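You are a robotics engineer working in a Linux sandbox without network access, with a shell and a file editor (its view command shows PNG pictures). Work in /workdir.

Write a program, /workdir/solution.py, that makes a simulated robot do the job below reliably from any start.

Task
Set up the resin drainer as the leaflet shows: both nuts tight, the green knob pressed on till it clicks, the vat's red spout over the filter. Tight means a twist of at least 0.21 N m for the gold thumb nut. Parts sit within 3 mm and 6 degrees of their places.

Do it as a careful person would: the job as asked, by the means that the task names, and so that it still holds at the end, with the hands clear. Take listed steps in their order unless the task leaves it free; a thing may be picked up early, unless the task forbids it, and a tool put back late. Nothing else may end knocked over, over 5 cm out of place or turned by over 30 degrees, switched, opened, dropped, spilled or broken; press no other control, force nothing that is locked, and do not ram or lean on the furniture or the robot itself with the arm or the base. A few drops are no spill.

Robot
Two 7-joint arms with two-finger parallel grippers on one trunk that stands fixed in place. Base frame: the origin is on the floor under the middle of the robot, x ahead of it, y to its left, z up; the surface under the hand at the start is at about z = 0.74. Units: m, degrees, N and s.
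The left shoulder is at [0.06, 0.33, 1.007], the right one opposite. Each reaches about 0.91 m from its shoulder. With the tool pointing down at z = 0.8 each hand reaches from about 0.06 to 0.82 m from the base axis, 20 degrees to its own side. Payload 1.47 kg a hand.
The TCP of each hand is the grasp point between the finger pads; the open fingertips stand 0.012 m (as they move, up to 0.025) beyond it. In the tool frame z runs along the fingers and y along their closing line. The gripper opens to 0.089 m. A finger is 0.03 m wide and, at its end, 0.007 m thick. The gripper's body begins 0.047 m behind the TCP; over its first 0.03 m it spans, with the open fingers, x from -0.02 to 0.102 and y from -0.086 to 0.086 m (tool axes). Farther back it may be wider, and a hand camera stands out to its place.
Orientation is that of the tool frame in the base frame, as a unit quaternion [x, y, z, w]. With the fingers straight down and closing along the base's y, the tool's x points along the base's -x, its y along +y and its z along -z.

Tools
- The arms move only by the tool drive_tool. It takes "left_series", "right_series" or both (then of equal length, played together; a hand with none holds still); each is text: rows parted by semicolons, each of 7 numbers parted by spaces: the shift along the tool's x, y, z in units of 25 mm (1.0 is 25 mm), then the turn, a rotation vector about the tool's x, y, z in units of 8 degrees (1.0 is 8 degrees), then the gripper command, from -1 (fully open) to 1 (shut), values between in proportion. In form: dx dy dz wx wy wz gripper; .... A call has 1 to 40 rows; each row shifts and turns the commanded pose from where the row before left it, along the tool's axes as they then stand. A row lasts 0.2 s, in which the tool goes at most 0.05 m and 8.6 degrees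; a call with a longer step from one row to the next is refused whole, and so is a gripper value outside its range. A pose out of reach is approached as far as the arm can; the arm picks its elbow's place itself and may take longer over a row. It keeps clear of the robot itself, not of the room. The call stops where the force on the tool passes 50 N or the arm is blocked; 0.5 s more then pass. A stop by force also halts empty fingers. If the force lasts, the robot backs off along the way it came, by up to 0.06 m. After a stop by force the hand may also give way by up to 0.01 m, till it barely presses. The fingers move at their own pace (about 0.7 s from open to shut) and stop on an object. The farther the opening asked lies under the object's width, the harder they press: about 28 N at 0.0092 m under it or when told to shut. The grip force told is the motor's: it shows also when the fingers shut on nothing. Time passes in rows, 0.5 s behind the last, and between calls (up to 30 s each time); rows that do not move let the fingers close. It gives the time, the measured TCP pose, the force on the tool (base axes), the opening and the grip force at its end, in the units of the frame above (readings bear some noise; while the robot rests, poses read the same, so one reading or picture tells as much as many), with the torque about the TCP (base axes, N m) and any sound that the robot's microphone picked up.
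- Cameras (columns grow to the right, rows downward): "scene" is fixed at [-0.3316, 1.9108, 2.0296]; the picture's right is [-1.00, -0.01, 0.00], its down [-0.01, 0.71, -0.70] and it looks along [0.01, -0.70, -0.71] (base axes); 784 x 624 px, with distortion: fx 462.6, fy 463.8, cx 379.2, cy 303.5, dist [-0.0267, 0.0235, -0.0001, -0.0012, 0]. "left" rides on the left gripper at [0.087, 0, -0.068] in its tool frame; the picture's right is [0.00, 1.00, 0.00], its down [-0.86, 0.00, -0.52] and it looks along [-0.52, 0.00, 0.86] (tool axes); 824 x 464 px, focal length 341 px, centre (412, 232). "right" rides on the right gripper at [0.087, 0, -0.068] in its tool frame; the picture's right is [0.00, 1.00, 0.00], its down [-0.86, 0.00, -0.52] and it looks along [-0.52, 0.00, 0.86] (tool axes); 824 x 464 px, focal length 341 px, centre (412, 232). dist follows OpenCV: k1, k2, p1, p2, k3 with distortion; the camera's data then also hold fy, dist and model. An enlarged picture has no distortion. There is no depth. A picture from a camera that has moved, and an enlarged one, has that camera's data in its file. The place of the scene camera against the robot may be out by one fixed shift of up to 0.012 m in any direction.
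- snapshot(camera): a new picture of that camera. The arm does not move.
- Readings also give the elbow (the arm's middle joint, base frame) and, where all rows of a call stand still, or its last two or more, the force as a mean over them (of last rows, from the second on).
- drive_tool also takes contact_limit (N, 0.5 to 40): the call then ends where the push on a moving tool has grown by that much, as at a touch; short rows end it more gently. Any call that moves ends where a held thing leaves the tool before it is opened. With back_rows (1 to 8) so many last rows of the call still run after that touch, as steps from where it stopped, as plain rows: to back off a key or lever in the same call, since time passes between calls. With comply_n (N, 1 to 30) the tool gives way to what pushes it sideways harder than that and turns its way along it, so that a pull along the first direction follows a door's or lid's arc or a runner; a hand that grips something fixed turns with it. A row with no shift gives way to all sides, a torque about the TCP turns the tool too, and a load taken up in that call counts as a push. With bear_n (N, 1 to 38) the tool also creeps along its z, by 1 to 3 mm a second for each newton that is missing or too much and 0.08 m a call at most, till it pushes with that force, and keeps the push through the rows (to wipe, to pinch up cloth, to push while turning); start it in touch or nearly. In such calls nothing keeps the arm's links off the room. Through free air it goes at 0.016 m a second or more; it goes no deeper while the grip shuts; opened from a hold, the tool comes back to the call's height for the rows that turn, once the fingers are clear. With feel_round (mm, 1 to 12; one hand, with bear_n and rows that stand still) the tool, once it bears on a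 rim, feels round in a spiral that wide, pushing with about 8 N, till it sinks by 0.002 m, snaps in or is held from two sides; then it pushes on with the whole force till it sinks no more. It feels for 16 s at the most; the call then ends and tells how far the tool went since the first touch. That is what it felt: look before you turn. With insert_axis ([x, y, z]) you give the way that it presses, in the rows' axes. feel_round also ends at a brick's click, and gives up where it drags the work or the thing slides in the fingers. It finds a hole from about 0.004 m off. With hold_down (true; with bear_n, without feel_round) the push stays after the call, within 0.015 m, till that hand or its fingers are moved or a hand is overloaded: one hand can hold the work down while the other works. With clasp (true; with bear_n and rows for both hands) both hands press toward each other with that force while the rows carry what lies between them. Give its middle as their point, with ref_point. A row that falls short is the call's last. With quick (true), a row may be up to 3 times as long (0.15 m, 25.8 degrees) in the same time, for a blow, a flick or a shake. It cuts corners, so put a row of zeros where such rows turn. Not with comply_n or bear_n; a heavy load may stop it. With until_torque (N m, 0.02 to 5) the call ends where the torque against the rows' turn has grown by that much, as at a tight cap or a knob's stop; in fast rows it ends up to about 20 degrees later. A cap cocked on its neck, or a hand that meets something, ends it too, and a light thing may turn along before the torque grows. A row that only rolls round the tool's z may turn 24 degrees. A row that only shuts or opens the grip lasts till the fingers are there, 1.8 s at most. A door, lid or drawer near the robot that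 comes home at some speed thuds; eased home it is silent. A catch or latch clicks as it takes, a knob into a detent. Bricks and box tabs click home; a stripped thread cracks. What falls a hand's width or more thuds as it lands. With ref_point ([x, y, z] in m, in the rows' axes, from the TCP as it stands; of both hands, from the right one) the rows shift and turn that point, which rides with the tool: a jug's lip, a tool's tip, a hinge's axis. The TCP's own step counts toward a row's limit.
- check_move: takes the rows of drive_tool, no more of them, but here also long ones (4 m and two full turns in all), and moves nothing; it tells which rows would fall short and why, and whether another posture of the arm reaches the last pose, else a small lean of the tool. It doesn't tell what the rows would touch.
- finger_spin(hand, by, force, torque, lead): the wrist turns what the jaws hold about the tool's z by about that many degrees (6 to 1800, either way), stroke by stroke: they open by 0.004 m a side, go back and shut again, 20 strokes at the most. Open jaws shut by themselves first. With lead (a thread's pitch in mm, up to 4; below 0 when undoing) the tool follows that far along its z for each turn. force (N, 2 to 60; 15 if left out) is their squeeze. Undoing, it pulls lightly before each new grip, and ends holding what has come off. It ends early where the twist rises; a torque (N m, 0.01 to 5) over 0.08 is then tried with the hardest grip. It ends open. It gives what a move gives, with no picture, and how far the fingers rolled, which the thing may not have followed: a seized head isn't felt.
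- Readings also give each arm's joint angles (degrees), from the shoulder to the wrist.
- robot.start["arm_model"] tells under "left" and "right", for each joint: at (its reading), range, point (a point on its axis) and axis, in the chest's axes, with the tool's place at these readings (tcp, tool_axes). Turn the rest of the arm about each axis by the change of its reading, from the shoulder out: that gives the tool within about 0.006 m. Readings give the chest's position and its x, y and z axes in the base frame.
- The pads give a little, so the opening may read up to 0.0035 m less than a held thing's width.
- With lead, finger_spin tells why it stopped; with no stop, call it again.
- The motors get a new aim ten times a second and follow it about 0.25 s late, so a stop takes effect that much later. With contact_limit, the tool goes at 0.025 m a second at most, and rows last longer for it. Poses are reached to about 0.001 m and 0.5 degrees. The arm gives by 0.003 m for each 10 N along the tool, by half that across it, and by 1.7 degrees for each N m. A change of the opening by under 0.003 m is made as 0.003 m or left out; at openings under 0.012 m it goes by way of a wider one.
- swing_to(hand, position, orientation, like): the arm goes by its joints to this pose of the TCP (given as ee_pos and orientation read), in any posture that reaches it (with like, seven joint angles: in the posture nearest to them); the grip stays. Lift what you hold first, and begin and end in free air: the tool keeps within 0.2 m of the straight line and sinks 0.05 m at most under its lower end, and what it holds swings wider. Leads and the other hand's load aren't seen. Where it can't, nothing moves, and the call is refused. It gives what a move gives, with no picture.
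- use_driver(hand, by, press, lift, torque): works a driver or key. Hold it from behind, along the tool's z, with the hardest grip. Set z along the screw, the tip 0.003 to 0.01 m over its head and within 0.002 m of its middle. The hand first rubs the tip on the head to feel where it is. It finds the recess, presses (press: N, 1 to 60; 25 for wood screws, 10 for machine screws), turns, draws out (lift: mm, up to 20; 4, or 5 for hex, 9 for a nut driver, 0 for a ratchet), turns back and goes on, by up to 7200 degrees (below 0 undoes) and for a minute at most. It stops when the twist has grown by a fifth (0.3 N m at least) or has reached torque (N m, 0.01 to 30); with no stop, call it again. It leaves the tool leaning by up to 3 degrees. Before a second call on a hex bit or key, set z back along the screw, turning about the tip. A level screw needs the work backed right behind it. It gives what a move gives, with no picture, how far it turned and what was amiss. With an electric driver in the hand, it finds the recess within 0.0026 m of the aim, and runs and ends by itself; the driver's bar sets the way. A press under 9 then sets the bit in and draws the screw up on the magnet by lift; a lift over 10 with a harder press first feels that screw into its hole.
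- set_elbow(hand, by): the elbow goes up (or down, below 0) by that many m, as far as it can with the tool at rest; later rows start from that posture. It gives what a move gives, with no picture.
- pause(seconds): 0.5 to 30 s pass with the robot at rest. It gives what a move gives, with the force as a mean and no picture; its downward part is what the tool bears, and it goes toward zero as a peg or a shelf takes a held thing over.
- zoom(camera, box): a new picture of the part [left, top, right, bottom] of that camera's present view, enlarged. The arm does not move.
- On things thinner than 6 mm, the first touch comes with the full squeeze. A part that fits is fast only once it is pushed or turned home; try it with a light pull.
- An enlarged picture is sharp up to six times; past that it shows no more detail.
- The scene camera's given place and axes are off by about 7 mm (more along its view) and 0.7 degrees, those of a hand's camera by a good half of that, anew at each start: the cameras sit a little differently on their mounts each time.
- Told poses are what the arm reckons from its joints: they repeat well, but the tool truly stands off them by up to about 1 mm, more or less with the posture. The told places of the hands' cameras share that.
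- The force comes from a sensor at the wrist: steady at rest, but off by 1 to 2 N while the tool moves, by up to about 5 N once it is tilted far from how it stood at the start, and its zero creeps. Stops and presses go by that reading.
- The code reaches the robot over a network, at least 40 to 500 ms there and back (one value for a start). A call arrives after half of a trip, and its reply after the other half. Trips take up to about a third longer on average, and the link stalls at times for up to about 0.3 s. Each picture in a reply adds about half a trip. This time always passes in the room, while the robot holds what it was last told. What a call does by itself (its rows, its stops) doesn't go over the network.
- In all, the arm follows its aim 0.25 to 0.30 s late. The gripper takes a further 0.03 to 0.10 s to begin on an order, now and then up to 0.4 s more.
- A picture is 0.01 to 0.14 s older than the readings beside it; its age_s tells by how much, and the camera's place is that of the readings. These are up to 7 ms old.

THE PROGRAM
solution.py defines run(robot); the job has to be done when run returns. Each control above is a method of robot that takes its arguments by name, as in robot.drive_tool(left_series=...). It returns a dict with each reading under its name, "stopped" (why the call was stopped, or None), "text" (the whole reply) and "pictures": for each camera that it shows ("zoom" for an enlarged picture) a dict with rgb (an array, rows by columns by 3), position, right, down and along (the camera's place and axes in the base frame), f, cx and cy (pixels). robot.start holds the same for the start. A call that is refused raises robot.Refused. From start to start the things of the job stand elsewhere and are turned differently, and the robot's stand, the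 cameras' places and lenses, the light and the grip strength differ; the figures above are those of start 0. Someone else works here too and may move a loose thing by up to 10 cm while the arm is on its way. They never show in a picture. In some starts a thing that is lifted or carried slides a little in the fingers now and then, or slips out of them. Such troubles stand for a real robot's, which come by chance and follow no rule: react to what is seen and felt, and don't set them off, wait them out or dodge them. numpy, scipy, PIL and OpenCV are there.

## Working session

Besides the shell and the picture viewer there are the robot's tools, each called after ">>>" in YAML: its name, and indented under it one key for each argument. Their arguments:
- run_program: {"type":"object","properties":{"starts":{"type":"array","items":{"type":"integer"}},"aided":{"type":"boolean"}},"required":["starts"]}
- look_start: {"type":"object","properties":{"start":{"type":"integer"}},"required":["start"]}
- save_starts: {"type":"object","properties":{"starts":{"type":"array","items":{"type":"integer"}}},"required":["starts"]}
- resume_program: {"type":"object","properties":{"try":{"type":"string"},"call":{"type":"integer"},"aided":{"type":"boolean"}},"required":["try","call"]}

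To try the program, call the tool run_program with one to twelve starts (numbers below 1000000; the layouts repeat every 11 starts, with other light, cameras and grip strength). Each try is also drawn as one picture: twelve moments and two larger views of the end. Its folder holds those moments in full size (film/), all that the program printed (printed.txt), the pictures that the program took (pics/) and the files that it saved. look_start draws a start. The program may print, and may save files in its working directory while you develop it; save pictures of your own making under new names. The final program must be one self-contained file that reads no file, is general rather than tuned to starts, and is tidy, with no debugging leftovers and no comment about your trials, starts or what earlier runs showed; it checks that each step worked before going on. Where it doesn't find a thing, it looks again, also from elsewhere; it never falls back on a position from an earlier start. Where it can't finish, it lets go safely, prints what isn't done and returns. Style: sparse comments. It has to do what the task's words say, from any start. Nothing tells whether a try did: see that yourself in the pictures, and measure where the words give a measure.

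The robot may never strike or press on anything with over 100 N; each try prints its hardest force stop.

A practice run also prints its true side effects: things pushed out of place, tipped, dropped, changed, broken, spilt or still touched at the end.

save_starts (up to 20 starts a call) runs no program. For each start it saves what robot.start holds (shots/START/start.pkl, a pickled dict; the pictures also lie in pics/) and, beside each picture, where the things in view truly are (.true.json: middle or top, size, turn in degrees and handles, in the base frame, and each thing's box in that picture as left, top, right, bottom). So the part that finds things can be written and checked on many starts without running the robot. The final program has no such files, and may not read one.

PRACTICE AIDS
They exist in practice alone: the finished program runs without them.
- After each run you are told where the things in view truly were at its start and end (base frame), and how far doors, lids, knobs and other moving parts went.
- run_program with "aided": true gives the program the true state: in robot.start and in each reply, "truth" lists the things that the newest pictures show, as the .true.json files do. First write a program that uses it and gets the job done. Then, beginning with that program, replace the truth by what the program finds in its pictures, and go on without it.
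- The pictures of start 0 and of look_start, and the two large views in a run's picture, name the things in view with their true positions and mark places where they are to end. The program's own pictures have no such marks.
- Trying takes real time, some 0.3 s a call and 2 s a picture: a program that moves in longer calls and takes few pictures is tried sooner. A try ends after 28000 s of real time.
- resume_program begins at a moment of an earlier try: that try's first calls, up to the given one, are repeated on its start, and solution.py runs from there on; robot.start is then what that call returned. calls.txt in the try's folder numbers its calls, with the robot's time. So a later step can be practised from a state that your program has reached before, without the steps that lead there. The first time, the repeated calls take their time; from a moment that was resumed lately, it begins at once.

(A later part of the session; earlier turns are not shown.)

View /tmp/m.png

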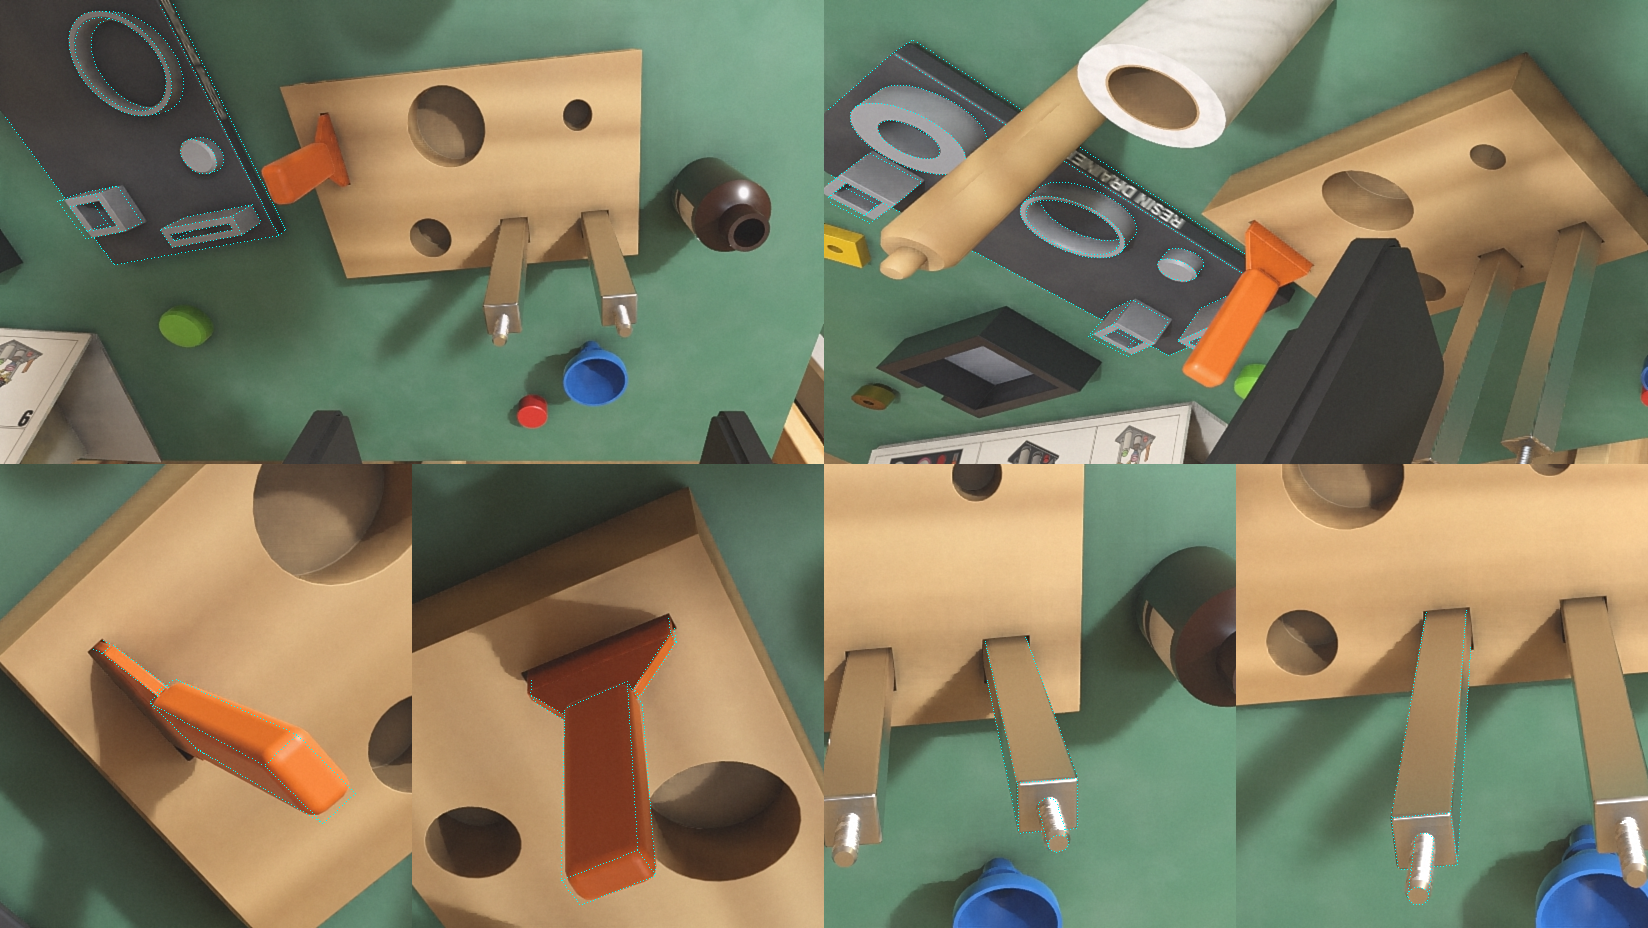

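```bash
cd /workdir && ls -la . src dev runs shots | head -100 && cat src/a_math.py src/b_kin.py
```

```text
.:
total 44
drwxr-xr-x  8 agent agent  4096 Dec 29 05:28 .
drwxr-xr-x 22 root  root   4096 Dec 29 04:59 ..
drwxr-xr-x  2 agent agent  4096 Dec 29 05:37 dev
drwxr-xr-x  2 agent agent  4096 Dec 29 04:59 pics
drwxr-xr-x  6 agent agent  4096 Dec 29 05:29 runs
drwxr-xr-x 22 agent agent  4096 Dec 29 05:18 shots
-rw-r--r--  1 agent agent 10544 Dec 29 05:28 solution.py
drwxr-xr-x  2 agent agent  4096 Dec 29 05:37 src
drwxr-xr-x  3 agent agent  4096 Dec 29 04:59 start0

dev:
total 48
drwxr-xr-x 2 agent agent 4096 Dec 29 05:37 .
drwxr-xr-x 8 agent agent 4096 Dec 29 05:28 ..
-rw-r--r-- 1 agent agent 7641 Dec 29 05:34 S.pkl
-rw-r--r-- 1 agent agent 4896 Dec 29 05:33 bundle.py
-rw-r--r-- 1 agent agent 1723 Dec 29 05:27 kin0.py
-rw-r--r-- 1 agent agent 1340 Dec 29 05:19 lib0.py
-rw-r--r-- 1 agent agent  693 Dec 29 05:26 mont.py
-rw-r--r-- 1 agent agent 1258 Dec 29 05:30 rect.py
-rw-r--r-- 1 agent agent 3473 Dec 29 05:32 shapes_p.py
-rw-r--r-- 1 agent agent 1220 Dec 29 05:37 truth.py

runs:
total 32
drwxr-xr-x 6 agent agent  4096 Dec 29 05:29 .
drwxr-xr-x 8 agent agent  4096 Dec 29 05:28 ..
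drwxr-xr-x 4 agent agent  4096 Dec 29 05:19 002_start0
drwxr-xr-x 4 agent agent  4096 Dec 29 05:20 003_start0
drwxr-xr-x 4 agent agent 12288 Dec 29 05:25 004_start0
drwxr-xr-x 4 agent agent  4096 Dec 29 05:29 005_start0

shots:
total 88
drwxr-xr-x 22 agent agent 4096 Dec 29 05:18 .
drwxr-xr-x  8 agent agent 4096 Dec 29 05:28 ..
drwxr-xr-x  3 agent agent 4096 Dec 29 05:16 0
drwxr-xr-x  3 agent agent 4096 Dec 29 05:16 1
drwxr-xr-x  3 agent agent 4096 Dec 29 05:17 10
drwxr-xr-x  3 agent agent 4096 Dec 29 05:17 11
drwxr-xr-x  3 agent agent 4096 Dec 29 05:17 12
drwxr-xr-x  3 agent agent 4096 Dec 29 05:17 13
drwxr-xr-x  3 agent agent 4096 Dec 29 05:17 14
drwxr-xr-x  3 agent agent 4096 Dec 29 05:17 15
drwxr-xr-x  3 agent agent 4096 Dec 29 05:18 16
drwxr-xr-x  3 agent agent 4096 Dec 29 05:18 17
drwxr-xr-x  3 agent agent 4096 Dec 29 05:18 18
drwxr-xr-x  3 agent agent 4096 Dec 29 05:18 19
drwxr-xr-x  3 agent agent 4096 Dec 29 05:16 2
drwxr-xr-x  3 agent agent 4096 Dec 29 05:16 3
drwxr-xr-x  3 agent agent 4096 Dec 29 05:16 4
drwxr-xr-x  3 agent agent 4096 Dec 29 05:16 5
drwxr-xr-x  3 agent agent 4096 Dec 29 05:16 6
drwxr-xr-x  3 agent agent 4096 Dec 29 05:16 7
drwxr-xr-x  3 agent agent 4096 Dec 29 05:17 8
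drwxr-xr-x  3 agent agent 4096 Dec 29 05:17 9

src:
total 40
drwxr-xr-x 2 agent agent 4096 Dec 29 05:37 .
drwxr-xr-x 8 agent agent 4096 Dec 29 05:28 ..
-rw-r--r-- 1 agent agent 2119 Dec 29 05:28 a_math.py
-rw-r--r-- 1 agent agent 4970 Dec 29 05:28 b_kin.py
-rw-r--r-- 1 agent agent 3980 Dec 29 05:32 c_shape.py
-rw-r--r-- 1 agent agent 7397 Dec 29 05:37 d_parts.py
-rw-r--r-- 1 agent agent 5573 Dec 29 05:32 e_view.py
import cv2
import numpy as np
from scipy.ndimage import map_coordinates
from scipy.spatial.transform import Rotation

HANDS = ("left", "right")
X, Y, Z = np.eye(3)


class Trouble(Exception):
    """A step went wrong; the caller looks again and retries."""


# ---------------------------------------------------------------- frames

def spin(i, j, degrees):
    a = np.radians(np.asarray(degrees, float))
    m = np.zeros(a.shape + (4, 4))
    m[...] = np.eye(4)
    m[..., i, i] = m[..., j, j] = np.cos(a)
    m[..., j, i] = np.sin(a)
    m[..., i, j] = -np.sin(a)
    return m


def rot_x(degrees):
    return spin(1, 2, degrees)


def rot_y(degrees):
    return spin(2, 0, degrees)


def rot_z(degrees):
    return spin(0, 1, degrees)


def shift(x=0.0, y=0.0, z=0.0):
    x, y, z = np.broadcast_arrays(x, y, z)
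    m = np.zeros(x.shape + (4, 4))
    m[...] = np.eye(4)
    m[..., 0, 3], m[..., 1, 3], m[..., 2, 3] = x, y, z
    return m


def frame(position, axes):
    m = np.eye(4)
    m[:3, :3], m[:3, 3] = axes, position
    return m


def twist(v):
    return frame(v[:3], Rotation.from_rotvec(v[3:]).as_matrix())


def inverse(m):
    return np.linalg.inv(m)


def apply(m, points):
    return points @ np.swapaxes(m[..., :3, :3], -1, -2) + m[..., None, :3, 3]


def unit(v):
    return v / np.maximum(np.linalg.norm(v, axis=-1, keepdims=True), 1e-12)


def wrap(degrees, period=360.0):
    return (degrees + period / 2) % period - period / 2


def heading(m):
    return np.degrees(np.arctan2(m[1, 0], m[0, 0]))


def lean(m):
    return np.degrees(np.arccos(np.clip(m[2, 2], -1, 1)))


def turn_between(a, b):
    return Rotation.from_matrix(a[:3, :3].T @ b[:3, :3]).as_rotvec()


def apart(a, b):
    return np.linalg.norm(a[:3, 3] - b[:3, 3])


def blend(a, b, s):
    turned = a[:3, :3] @ Rotation.from_rotvec(turn_between(a, b) * s).as_matrix()
    return frame(a[:3, 3] * (1 - s) + b[:3, 3] * s, turned)


def hand_down(yaw=0.0, pitch=0.0):
    """Tool pointing down, its camera facing toward yaw; pitch lifts the fingers that way."""
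    return rot_z(yaw) @ rot_y(180.0 - np.asarray(pitch, float))


# ---------------------------------------------------------------- arm kinematics

class Chain:
    """A Z-Y-Z shoulder, an offset elbow and an offset wrist, measured from the arm model."""

    def __init__(self, model, chest):
        move, points, axes = chest, [], []
        for point, axis, at in zip(model["point"], model["axis"], model["at"]):
            point, axis = np.array(point), unit(np.array(axis))
            points.append(apply(move, point[None])[0])
            axes.append(move[:3, :3] @ axis)
            turn = Rotation.from_rotvec(-np.radians(at) * axis).as_matrix()
            move = move @ frame(point - turn @ point, turn)
        tcp = apply(move, np.array([model["tcp"]]))[0]
        flat = np.array([1.0, 0.0, 1.0])
        self.shoulder = points[0]
        self.upper = (points[3] - points[0]) * flat
        self.fore = (points[5] - points[3]) * flat
        self.hand = (tcp - points[5]) * flat
        self.sign = np.sign(np.sum(axes, axis=1))
        self.low, self.high = np.array(model["range"]).T

    def links(self, q):
        """Frames of upper arm, forearm, wrist and tool."""
        q = np.moveaxis(np.asarray(q, float) * self.sign, -1, 0)
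        upper = shift(*self.shoulder) @ rot_z(q[0]) @ rot_y(q[1]) @ rot_z(q[2])
        fore = upper @ shift(*self.upper) @ rot_y(q[3])
        wrist = fore @ shift(*self.fore) @ rot_z(q[4]) @ rot_y(q[5])
        return upper, fore, wrist, wrist @ shift(*self.hand) @ rot_z(q[6] + 180.0)

    def tool(self, q):
        return self.links(q)[3]

    def room(self, q):
        return np.minimum(q - self.low, self.high - q).min(axis=-1)

    def solve(self, poses, step=6.0, margin=8.0):
        """All postures for the poses, by a sweep of the last joint: (pose index, joints)."""
        rolls = np.arange(self.low[6] + margin, self.high[6] - margin, step)
        index, roll = (a.ravel() for a in np.meshgrid(np.arange(len(poses)), rolls, indexing="ij"))
        wrist = (poses[index] @ rot_z(-roll - 180.0) @ shift(*-self.hand))[:, :3]
        line = wrist[:, :, 3] - self.shoulder
        a, b = np.linalg.norm(self.upper), np.linalg.norm(self.fore)
        bend = ((line ** 2).sum(1) - a * a - b * b) / (2 * a * b)
        index, roll, wrist, line, bend = (v[np.abs(bend) < 0.998] for v in (index, roll, wrist, line, bend))
        elbow = np.degrees(np.arccos(bend) + np.arctan2(self.upper[0], self.upper[2])
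                           - np.arctan2(self.fore[0], self.fore[2]))
        bent = rot_y(elbow)[:, :3, :3]
        v, n, hinge = unit(self.upper + bent @ self.fore), unit(line), wrist[:, :, 1]
        w = np.cross(Y, v)
        along = (n * hinge).sum(1)
        e1 = unit(hinge - n * along[:, None])
        cos = -(bent[:, :, 2] * v).sum(1) * along / ((bent[:, :, 2] * w).sum(1) * (e1 * hinge).sum(1) + 1e-12)
        found = []
        for side in (1, -1):
            m = e1 * cos[:, None] + side * np.cross(n, e1) * np.sqrt(np.maximum(1 - cos ** 2, 0))[:, None]
            upper = np.stack([n, m, np.cross(n, m)], 2) @ np.stack([v, w, np.cross(v, w)], 1)
            rest = np.swapaxes(upper @ bent, 1, 2) @ wrist[:, :, :3]
            for s in (1, -1):
                q = np.stack([np.arctan2(s * upper[:, 1, 2], s * upper[:, 0, 2]),
                              s * np.arccos(np.clip(upper[:, 2, 2], -1, 1)),
                              np.arctan2(s * upper[:, 2, 1], -s * upper[:, 2, 0]), np.radians(elbow),
                              np.arctan2(-rest[:, 0, 1], rest[:, 1, 1]),
                              np.arctan2(-rest[:, 2, 0], rest[:, 2, 2]), np.radians(roll)], 1)
                q = np.degrees(q) * self.sign
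                good = (np.abs(cos) <= 1) & (self.room(q) >= margin)
                found.append((index[good], q[good]))
        return np.concatenate([f[0] for f in found]), np.concatenate([f[1] for f in found])

    def follow(self, q, poses, rounds=4):
        """Least joint motion to nearby poses, as the arm does it: (joints, what is left in m)."""
        q = np.array(q, float)
        for k in range(rounds + 1):
            upper, fore, wrist, tool = self.links(q)
            error = np.concatenate([poses[:, :3, 3] - tool[:, :3, 3], 0.5 * np.cross(
                tool[:, :3, :3], poses[:, :3, :3], axis=1).sum(2)], 1)
            if k == rounds:
                return q, np.linalg.norm(error * [1, 1, 1, 0.2, 0.2, 0.2], axis=1)
            second = rot_z(q[:, 0] * self.sign[0])
            axes = np.stack([m[:, :3, i] for m, i in (
                (second, 2), (second, 1), (upper, 2), (fore, 1), (fore, 2), (wrist, 1), (wrist, 2))], 1)
            points = np.stack([m[:, :3, 3] for m in (upper, upper, upper, fore, wrist, wrist, tool)], 1)
            jt = np.concatenate([np.cross(axes, tool[:, None, :3, 3] - points), axes], 2)
            step = jt @ np.linalg.solve(np.swapaxes(jt, 1, 2) @ jt + 2e-5 * np.eye(6), error[..., None])
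            q += np.degrees(np.clip(step[..., 0], -0.3, 0.3)) * self.sign
```

```bash
cd /workdir && cat src/c_shape.py src/d_parts.py src/e_view.py
```

```text
# ---------------------------------------------------------------- shapes (built in mm, kept in m)

def loop(outline, z):
    outline = np.asarray(outline, float)
    return np.column_stack([outline, np.full(len(outline), z)])


def oblong(dx, dy):
    return np.array([[1, 1], [-1, 1], [-1, -1], [1, -1]]) * [dx / 2, dy / 2]


def lathe(*profile, at=(0, 0), sides=36):
    """Surface through (radius, z) points, listed outward and upward from the underside."""
    a = np.arange(sides) * 2 * np.pi / sides
    return np.array([loop(r * np.column_stack([np.cos(a), np.sin(a)]) + at, z) for r, z in profile])


def stack(*profile, at=(0, 0)):
    """The same through (dx, dy, z) rectangles."""
    return np.array([loop(oblong(dx, dy) + at, z) for dx, dy, z in profile])


def prism(outline, low, high):
    middle = np.zeros_like(outline, float) + np.mean(outline, axis=0)
    return np.array([loop(middle, low), loop(outline, low), loop(outline, high), loop(middle, high)])


def brick(dx, dy, low, high, at=(0, 0)):
    return prism(oblong(dx, dy) + at, low, high)


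def slab(outline_yz, x, thickness):
    return np.roll(prism(np.array(outline_yz, float), x - thickness / 2, x + thickness / 2), 1, axis=2)


class Mesh:
    """Triangles to hide things with, and the edges that may show in a picture."""

    def __init__(self, *pieces):
        triangles, edges, sides = [], [], []
        for a in pieces:
            a = a / 1000.0
            b = np.roll(a, -1, axis=1)
            normal = unit(np.cross(b[1:] - a[:-1], a[1:] - b[:-1]))
            triangles += [np.stack([a[:-1], b[:-1], b[1:]], 2), np.stack([a[:-1], b[1:], a[1:]], 2)]
            edges += [np.stack([a[1:-1], b[1:-1]], 2), np.stack([a[:-1], a[1:]], 2)]
            sides += [np.stack([normal[:-1], normal[1:]], 2), np.stack([np.roll(normal, 1, axis=1), normal], 2)]
        triangles, self.edges, self.sides = (np.concatenate([v.reshape(-1, *v.shape[2:]) for v in group])
                                             for group in (triangles, edges, sides))
        normals = np.cross(triangles[:, 1] - triangles[:, 0], triangles[:, 2] - triangles[:, 0])
        areas = np.linalg.norm(normals, axis=1)
        self.triangles, self.normals, self.areas = triangles[areas > 1e-9], unit(normals[areas > 1e-9]), areas[areas > 1e-9]
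        self.sharp = (self.sides[:, 0] * self.sides[:, 1]).sum(1) < 0.9
        self.points = np.unique(self.triangles.reshape(-1, 3).round(5), axis=0)
        self.middle = (self.points.min(0) + self.points.max(0)) / 2
        self.radius = np.linalg.norm(self.points - self.middle, axis=1).max()

    def facing(self, eye):
        """Triangles that face the eye and edges that show to it."""
        front = ((eye - self.edges[:, :1]) * self.sides).sum(2) > 0
        shown = (front[:, 0] != front[:, 1]) | (self.sharp & front[:, 0])
        return self.triangles[((eye - self.triangles[:, 0]) * self.normals).sum(1) > 0], np.flatnonzero(shown)

    def scatter(self, count):
        """Points spread evenly over the surface, and their normals."""
        k = np.arange(count) + 0.5
        i = np.searchsorted(np.cumsum(self.areas) / self.areas.sum(), k / count)
        u, v = np.sqrt(k * 0.7548777 % 1)[:, None], (k * 0.5698403 % 1)[:, None]
        t = self.triangles[i]
        return t[:, 0] * (1 - u) + t[:, 1] * u * (1 - v) + t[:, 2] * u * v, self.normals[i]


def fingertip(opening):
    """How far the fingertips stand beyond the TCP."""
    return 0.055 * np.sqrt(1 - ((opening - 0.018) / 0.11) ** 2) - 0.030


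def finger_mesh(opening, grow=0.0):
    w, tip, pieces = opening * 500, fingertip(opening) * 1000, []
    for s in (1, -1):
        pieces += [brick(30 + 2 * grow, 7 + 2 * grow, tip - 42, tip + grow, (0, s * (w + 3.5))),
                   brick(30 + 2 * grow, 14 + 2 * grow, tip - 42, tip - 10 + grow, (0, s * (w + 7))),
                   brick(30 + 2 * grow, 28 + 2 * grow, tip - 64, tip - 42 + grow, (0, s * (w + 11)))]
    return Mesh(*pieces)


# ---------------------------------------------------------------- the kit

def box(dx, dy, low, high, at=(0, 0), corner=0.0, under=np.eye(4)):
    """A solid to keep clear of: (pose, half sizes and corner radius)."""
    return (under @ shift(at[0] / 1000, at[1] / 1000, (low + high) / 2000),
            np.array([dx / 2, dy / 2, (high - low) / 2, corner]) / 1000)


def drum(radius, low, high, at=(0, 0)):
    return box(2 * radius, 2 * radius, low, high, at, radius)


def mm(x=0.0, y=0.0, z=0.0):
    return shift(x / 1000, y / 1000, z / 1000)


class Grip:
    """A way to hold a part: the tool's pose in the part's frame once the fingers are shut on it."""

    def __init__(self, width, low, tilt, cost=0.0, at=np.eye(4), beyond=18.0):
        self.width, self.tilt = width / 1000, tilt
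        self.cost = cost + abs(tilt) / 30
        sin = np.sin(np.radians(tilt))
        tips = mm(beyond * sin, 0, low + 15 * abs(sin)) @ hand_down(0, tilt)
        self.pose = at @ tips @ shift(0, 0, -fingertip(self.width))


def grips(width, low, tilts, cost=0.0, **place):
    return [Grip(width, low, tilt, cost, **place) for tilt in tilts]


class Part:
    """symmetry: how many turns about z look alike. rests: its poses on the bench, upright first."""

    def __init__(self, colours, mesh, solids, symmetry=1, holds=(), rests=()):
        self.colours, self.mesh, self.solids = colours, mesh, solids
        self.symmetry, self.grips = symmetry, list(holds)
        self.round = symmetry > 4
        self.rests = [np.eye(4)]
        for turn in rests:
            middle = turn[:3, :3] @ mesh.middle
            self.rests.append(shift(-middle[0], -middle[1], -apply(turn, mesh.points)[:, 2].min()) @ turn)
        self.skin = mesh.scatter(160)[0]


def hole(radius, z, at):
    return lathe((radius + 0.5, z), (radius, z), (radius, z - 3), at=at)


def socket(dx, dy, inner_x, inner_y, top, at):
    return stack((0, 0, 12), (dx, dy, 12), (dx, dy, top), (inner_x, inner_y, top), (inner_x, inner_y, 12), at=at)


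def ring(outer, inner, top, at):
    return lathe((0, 12), (outer, 12), (outer, top), (inner, top), (inner, 12), at=at)


SLOT, PEG, BOTTLE_RING, SPINDLE_RING = (-118, -40), (-66, -56), (0, -40), (100, -40)
SOCKETS = ((-92, 46), (92, 46))
BLOCK_HOLES = ((-85, 45), (-20, 45))
RAMP = mm(0, -60.0, 9.4) @ rot_x(25)
ROUND = 24
TILTS = (0, 15, 30, 45, 55, 65, 80, 95, -15, -30, -45, -65, -90)
MILD = (0, 15, -15, 30, -30, 45, -45)
ON_SIDE, HEAD_DOWN = rot_y(-90), rot_y(180)

PARTS = {
    "base": Part(("slate",), Mesh(
        brick(280, 160, 0, 12), socket(16, 62, 5.1, 51, 42, SLOT),
        lathe((0, 12), (13, 12), (13, 23), (0, 23), at=PEG), ring(32, 28.5, 26, BOTTLE_RING),
        ring(30, 16.1, 30, SPINDLE_RING), *[socket(32, 32, 20.5, 20.5, 36, at) for at in SOCKETS]),
        [box(280, 160, 0, 12), box(16, 62, 12, 42, SLOT), drum(13, 12, 23, PEG), drum(32, 12, 26, BOTTLE_RING),
         drum(30, 12, 30, SPINDLE_RING), *[box(32, 32, 12, 36, at) for at in SOCKETS]]),
    "block": Part(("wood",), Mesh(
        brick(250, 150, 0, 34), hole(28, 34, (15, -38)), hole(10.4, 34, (-80, -38)), hole(17, 34, (45, 45))),
        [box(250, 150, 0, 34)]),
    "scraper": Part(("orange",), Mesh(
        stack((0, 0, 0), (4, 50, 0), (4, 50, 35), (4, 22, 54), (0, 0, 54)), brick(10.5, 21, 54, 123.5)),
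        [box(4, 50, 0, 54), box(12, 22, 54, 124)], 2,
        grips(12, 84, TILTS, at=rot_z(90)) + grips(22, 84, MILD, 1.5), [rot_y(-92.7)]),
    "cap": Part(("red",), Mesh(lathe((0, 0), (16.5, 0), (16.5, 18.2), (0, 18.2))),
                [drum(16.5, 0, 18.2)], ROUND, grips(33, 3.5, TILTS), [ON_SIDE, HEAD_DOWN]),
    "spindle": Part(("wood",), Mesh(lathe((0, 0), (16, 0), (16, 128), (6, 128), (6, 141), (0, 141))),
                    [drum(16, 0, 128), drum(6, 128, 141)], ROUND,
                    grips(32, 88, TILTS, beyond=12) + grips(32, 58, (65, 90, 115, -65, -90), 1, beyond=12),
                    [ON_SIDE]),
    "bottle": Part(("black", "white"), Mesh(
        lathe((0, 0), (27, 0), (27, 70), (13.5, 80), (13.5, 100), (10.1, 100), (10.1, 60))),
        [drum(27, 0, 72), drum(20, 72, 78), drum(13.5, 78, 100)], ROUND,
        grips(54, 42, TILTS) + grips(27, 82, TILTS, 0.8), [ON_SIDE]),
    "funnel": Part(("blue",), Mesh(lathe(
        (0, 0), (8.8, 0), (8.8, 18), (15, 18), (15, 21.3), (11.5, 21.3), (30, 45.2), (30, 55.2), (27.6, 55.2),
        (27.6, 46), (8, 21))),
        [drum(9, 0, 18), drum(15, 18, 27), drum(21, 27, 34), drum(26, 34, 40), drum(30, 40, 55)], ROUND,
        grips(60, 38, TILTS), [rot_y(-65), HEAD_DOWN]),
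    "roll": Part(("white",), Mesh(lathe((17.4, 0), (29, 0), (29, 110), (17.4, 110), (17.4, 0))),
                 [drum(29, 0, 110)], ROUND, grips(58, 72, TILTS) + grips(58, 42, (65, 90, -65, -90), 1), [ON_SIDE]),
    "knob": Part(("lime",), Mesh(lathe((0, 0), (21, 0), (21, 12), (19, 16), (0, 16))),
                 [drum(21, 0, 16)], ROUND, grips(42, 3.5, TILTS), [HEAD_DOWN, ON_SIDE]),
    "filter": Part(("pink",), Mesh(lathe(
        (0, 0), (10, 0), (24, 18), (26.7, 18), (26.7, 27), (30, 27), (30, 38), (24.4, 38), (24.4, 18), (0, 5))),
        [drum(18, 0, 10), drum(27, 10, 27), drum(30, 27, 38)], ROUND, grips(60, 29, TILTS),
        [rot_y(-47), HEAD_DOWN]),
    "post": Part(("any",), Mesh(brick(19.5, 19.5, 0, 162), lathe((0, 162), (3.2, 162), (3.2, 183.5), (0, 183.5), sides=18)),
                 [box(20, 20, 0, 162), drum(4, 162, 184)], 4,
                 grips(20, 126, TILTS, beyond=7) + grips(20, 70, (65, 90, 115, -65, -90), 1, beyond=7), [ON_SIDE]),
    "cradle": Part(("yellow",), Mesh(brick(214, 36, 0, 7.3), *[piece for s in (1, -1) for piece in (
        hole(4.5, 7.3, (s * 92, 0)), brick(5, 27, 7.3, 55, (s * 49.5, 0)),
        slab([(-60, 0), (45, 0), (45, 58.3), (-60, 9.4)], s * 28.5, 13),
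        slab([(-74, 0), (-60, 0), (-60, 9.4), (-65.8, 20), (-74, 18.5)], s * 28.5, 13))]),
        [box(214, 36, 0, 7.3)] + [solid for s in (1, -1) for solid in (
            box(5, 27, 0, 55, (s * 49.5, 0)), box(13, 14, 0, 20, (s * 28.5, -67)),
            box(13, 35, 0, 25, (s * 28.5, -42.5)), box(13, 35, 0, 42, (s * 28.5, -7.5)),
            box(13, 35, 0, 58, (s * 28.5, 27.5)))], 1,
        [grip for yaw in (90, 270) for grip in grips(70, 14, MILD, at=mm(0, 32) @ rot_z(yaw), beyond=0)]
        + [grip for yaw in (0, 180) for grip in grips(36, 2.5, (0,), 1.0, at=rot_z(yaw))]
        + [grip for yaw in (90, 270) for s in (1, -1)
           for grip in grips(13, 22, MILD, 1.5, at=mm(s * 28.5, 30) @ rot_z(yaw), beyond=0)]),
    "nut": Part(("gold",), Mesh(lathe((4.2, 0), (13.75, 0), (13.75, 14), (4.2, 14), (4.2, 0))),
                [drum(14, 0, 14)], ROUND, grips(27.3, 3, TILTS), [ON_SIDE]),
    "vat": Part(("black", "slate"), Mesh(
        stack((0, 0, 0), (92, 140, 0), (92, 140, 27), (68, 116, 27), (68, 116, 3.3), (0, 0, 3.3)),
        brick(26, 13, 13, 19, (0, -76.5))),
        [box(92, 140, 0, 3.3), box(26, 13, 12, 22, (0, -76.5))]
        + [box(12, 140, 0, 27, (s * 40, 0)) for s in (1, -1)] + [box(92, 12, 0, 27, (0, s * 64)) for s in (1, -1)], 1,
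        [grip for yaw in (0, 180) for grip in grips(12, 7, (0, 15, -15), 0.5, at=mm(0, 64) @ rot_z(yaw), beyond=0)]
        + [grip for yaw in (90, 270) for s in (1, -1) for y in (30, 0, -30)
           for grip in grips(12, 7, (0, 25, -25, 45, -45, 55, -55), at=mm(s * 40, y) @ rot_z(yaw), beyond=0)],
        [HEAD_DOWN]),
}


# ---------------------------------------------------------------- pictures and edge fitting

class View:
    """One picture of a hand camera. mount is that camera's correction, shared by all its pictures."""

    def __init__(self, picture, hand, mount, tool, opening):
        self.hand, self.mount, self.tool, self.opening = hand, mount, tool, opening
        self.told = frame(picture["position"], Rotation.from_matrix(np.column_stack(
            [picture["right"], picture["down"], picture["along"]])).as_matrix())
        self.f, self.centre = picture["f"], np.array([picture["cx"], picture["cy"]]) - 0.5
        self.rgb = picture["rgb"]
        self.size = np.array(self.rgb.shape[1::-1])
        smooth = cv2.GaussianBlur(self.rgb.astype(np.float32), (0, 0), 0.8)
        self.tone = np.sqrt(smooth + 8.0)
        self.fingers = finger_mesh(opening, 1.5)

    @property
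    def camera(self):
        return self.told @ self.mount

    def project(self, points):
        camera = self.camera
        local = (points - camera[:3, 3]) @ camera[:3, :3]
        return self.f * local[..., :2] / np.maximum(local[..., 2:], 1e-3) + self.centre, local[..., 2]

    def inside(self, uv, border=0):
        return ((uv >= border) & (uv <= self.size - 1 - border)).all(-1)

    def eye(self, pose):
        return (inverse(pose) @ self.camera)[:3, 3]

    def hidden(self, points, bodies):
        """Which points lie behind the fingers or one of the (mesh, pose) bodies."""
        uv, depth = self.project(points)
        out = np.zeros(len(points), bool)
        for mesh, pose in [(self.fingers, self.tool), *bodies]:
            t, z = self.project(apply(pose, mesh.facing(self.eye(pose))[0]))
            t, z = t[z.min(1) > 0.005], z[z.min(1) > 0.005]
            if not len(t):
                continue
            near = np.flatnonzero(~out & ((uv >= t.min((0, 1))) & (uv <= t.max((0, 1)))).all(1))
            corners = np.concatenate([t, np.ones((len(t), 3, 1))], 2)
            flat = np.abs(np.linalg.det(corners)) < 1e-3
            if not len(near) or flat.all():
                continue
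            weights = np.linalg.inv(corners[~flat]).transpose(2, 1, 0).astype(np.float32)
            w = np.column_stack([uv[near], np.ones(len(near))]).astype(np.float32) @ weights
            i, j = np.nonzero(w.min(0) >= 0)
            surface = 1 / (w[:, i, j].T / z[~flat][j]).sum(1)
            out[near[i[surface < depth[near[i]] - 0.002]]] = True
        return out

    def sample(self, image, uv):
        uv = uv.astype(np.float32)
        return cv2.remap(image, uv[..., 0], uv[..., 1], cv2.INTER_LINEAR, borderMode=cv2.BORDER_REPLICATE)


class Outline:
    """Points on the edges that a body shows in a view, and the contrast met across each."""

    def __init__(self, view, mesh, pose, others, count=400):
        self.view = view
        shown = mesh.facing(view.eye(pose))[1]
        uv, depth = view.project(apply(pose, mesh.edges[shown]))
        length = np.linalg.norm(uv[:, 1] - uv[:, 0], axis=1) * (depth.min(1) > 0.03)
        total = np.concatenate([[0], np.cumsum(length)])
        marks = np.arange(1.0, total[-1], max(3.0, total[-1] / count / 2))
        k = np.searchsorted(total, marks) - 1
        self.edge, self.share = shown[k], ((marks - total[k]) / length[k])[:, None]
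        self.along = unit(uv[k, 1] - uv[k, 0])
        self.local = mesh.edges[self.edge, 0] * (1 - self.share) + mesh.edges[self.edge, 1] * self.share
        world = apply(pose, self.local)
        keep = view.inside(view.project(world)[0], 4) & ~view.hidden(world, [(mesh, pose), *others])
        self.portion = keep.mean() if len(keep) else 0.0
        self.edge, self.share, self.along, self.local = (
            v[keep] for v in (self.edge, self.share, self.along, self.local))
        self.across = self.along[:, ::-1] * [1, -1]

    def scan(self, pose, reach):
        """Read the contrast up to reach (m) to both sides of the edges at this pose."""
        view, camera = self.view, self.view.camera
        self.world = apply(pose, self.local)
        uv, depth = view.project(self.world)
        self.scale = view.f / depth
        self.pixels = int(np.clip(reach * np.median(self.scale), 3, 70))
        steps = np.arange(-self.pixels - 1, self.pixels + 2)[:, None]
        line = uv[:, None] + steps * self.across[:, None]
        profile = sum(view.sample(view.tone, line + s * self.along[:, None]) for s in (-1.5, 0, 1.5)) / 3
        self.contrast = np.linalg.norm(profile[:, 2:] - profile[:, :-2], axis=2) * view.inside(line[:, 1:-1], 1)
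        tilt = -(self.across * (uv - view.centre)).sum(1) / view.f
        self.slope = np.column_stack([self.across, tilt]) @ camera[:3, :3].T * self.scale[:, None]

    def jacobian(self, origin):
        """Pixels across each edge per shift and turn of the body about origin."""
        return np.hstack([self.slope, np.cross(self.world - origin, self.slope)])

    def nearest(self):
        """Offset (pixels) of the best edge near each point, and a weight for it."""
        c, rows = self.contrast, np.arange(len(self.contrast))
        offsets = np.arange(1, c.shape[1] - 1) - self.pixels
        peak = (c[:, 1:-1] >= c[:, :-2]) & (c[:, 1:-1] > c[:, 2:])
        score = peak * np.sqrt(c[:, 1:-1]) * np.exp(-(offsets / self.pixels) ** 2)
        k = score.argmax(1)
        a, b, d = c[rows, k], c[rows, k + 1], c[rows, k + 2]
        found = offsets[k] + np.clip(0.5 * (a - d) / np.minimum(a - 2 * b + d, -1e-6), -0.5, 0.5)
        return found, np.clip((b - 0.2) / 0.5, 0, 1) * peak[rows, k]
```

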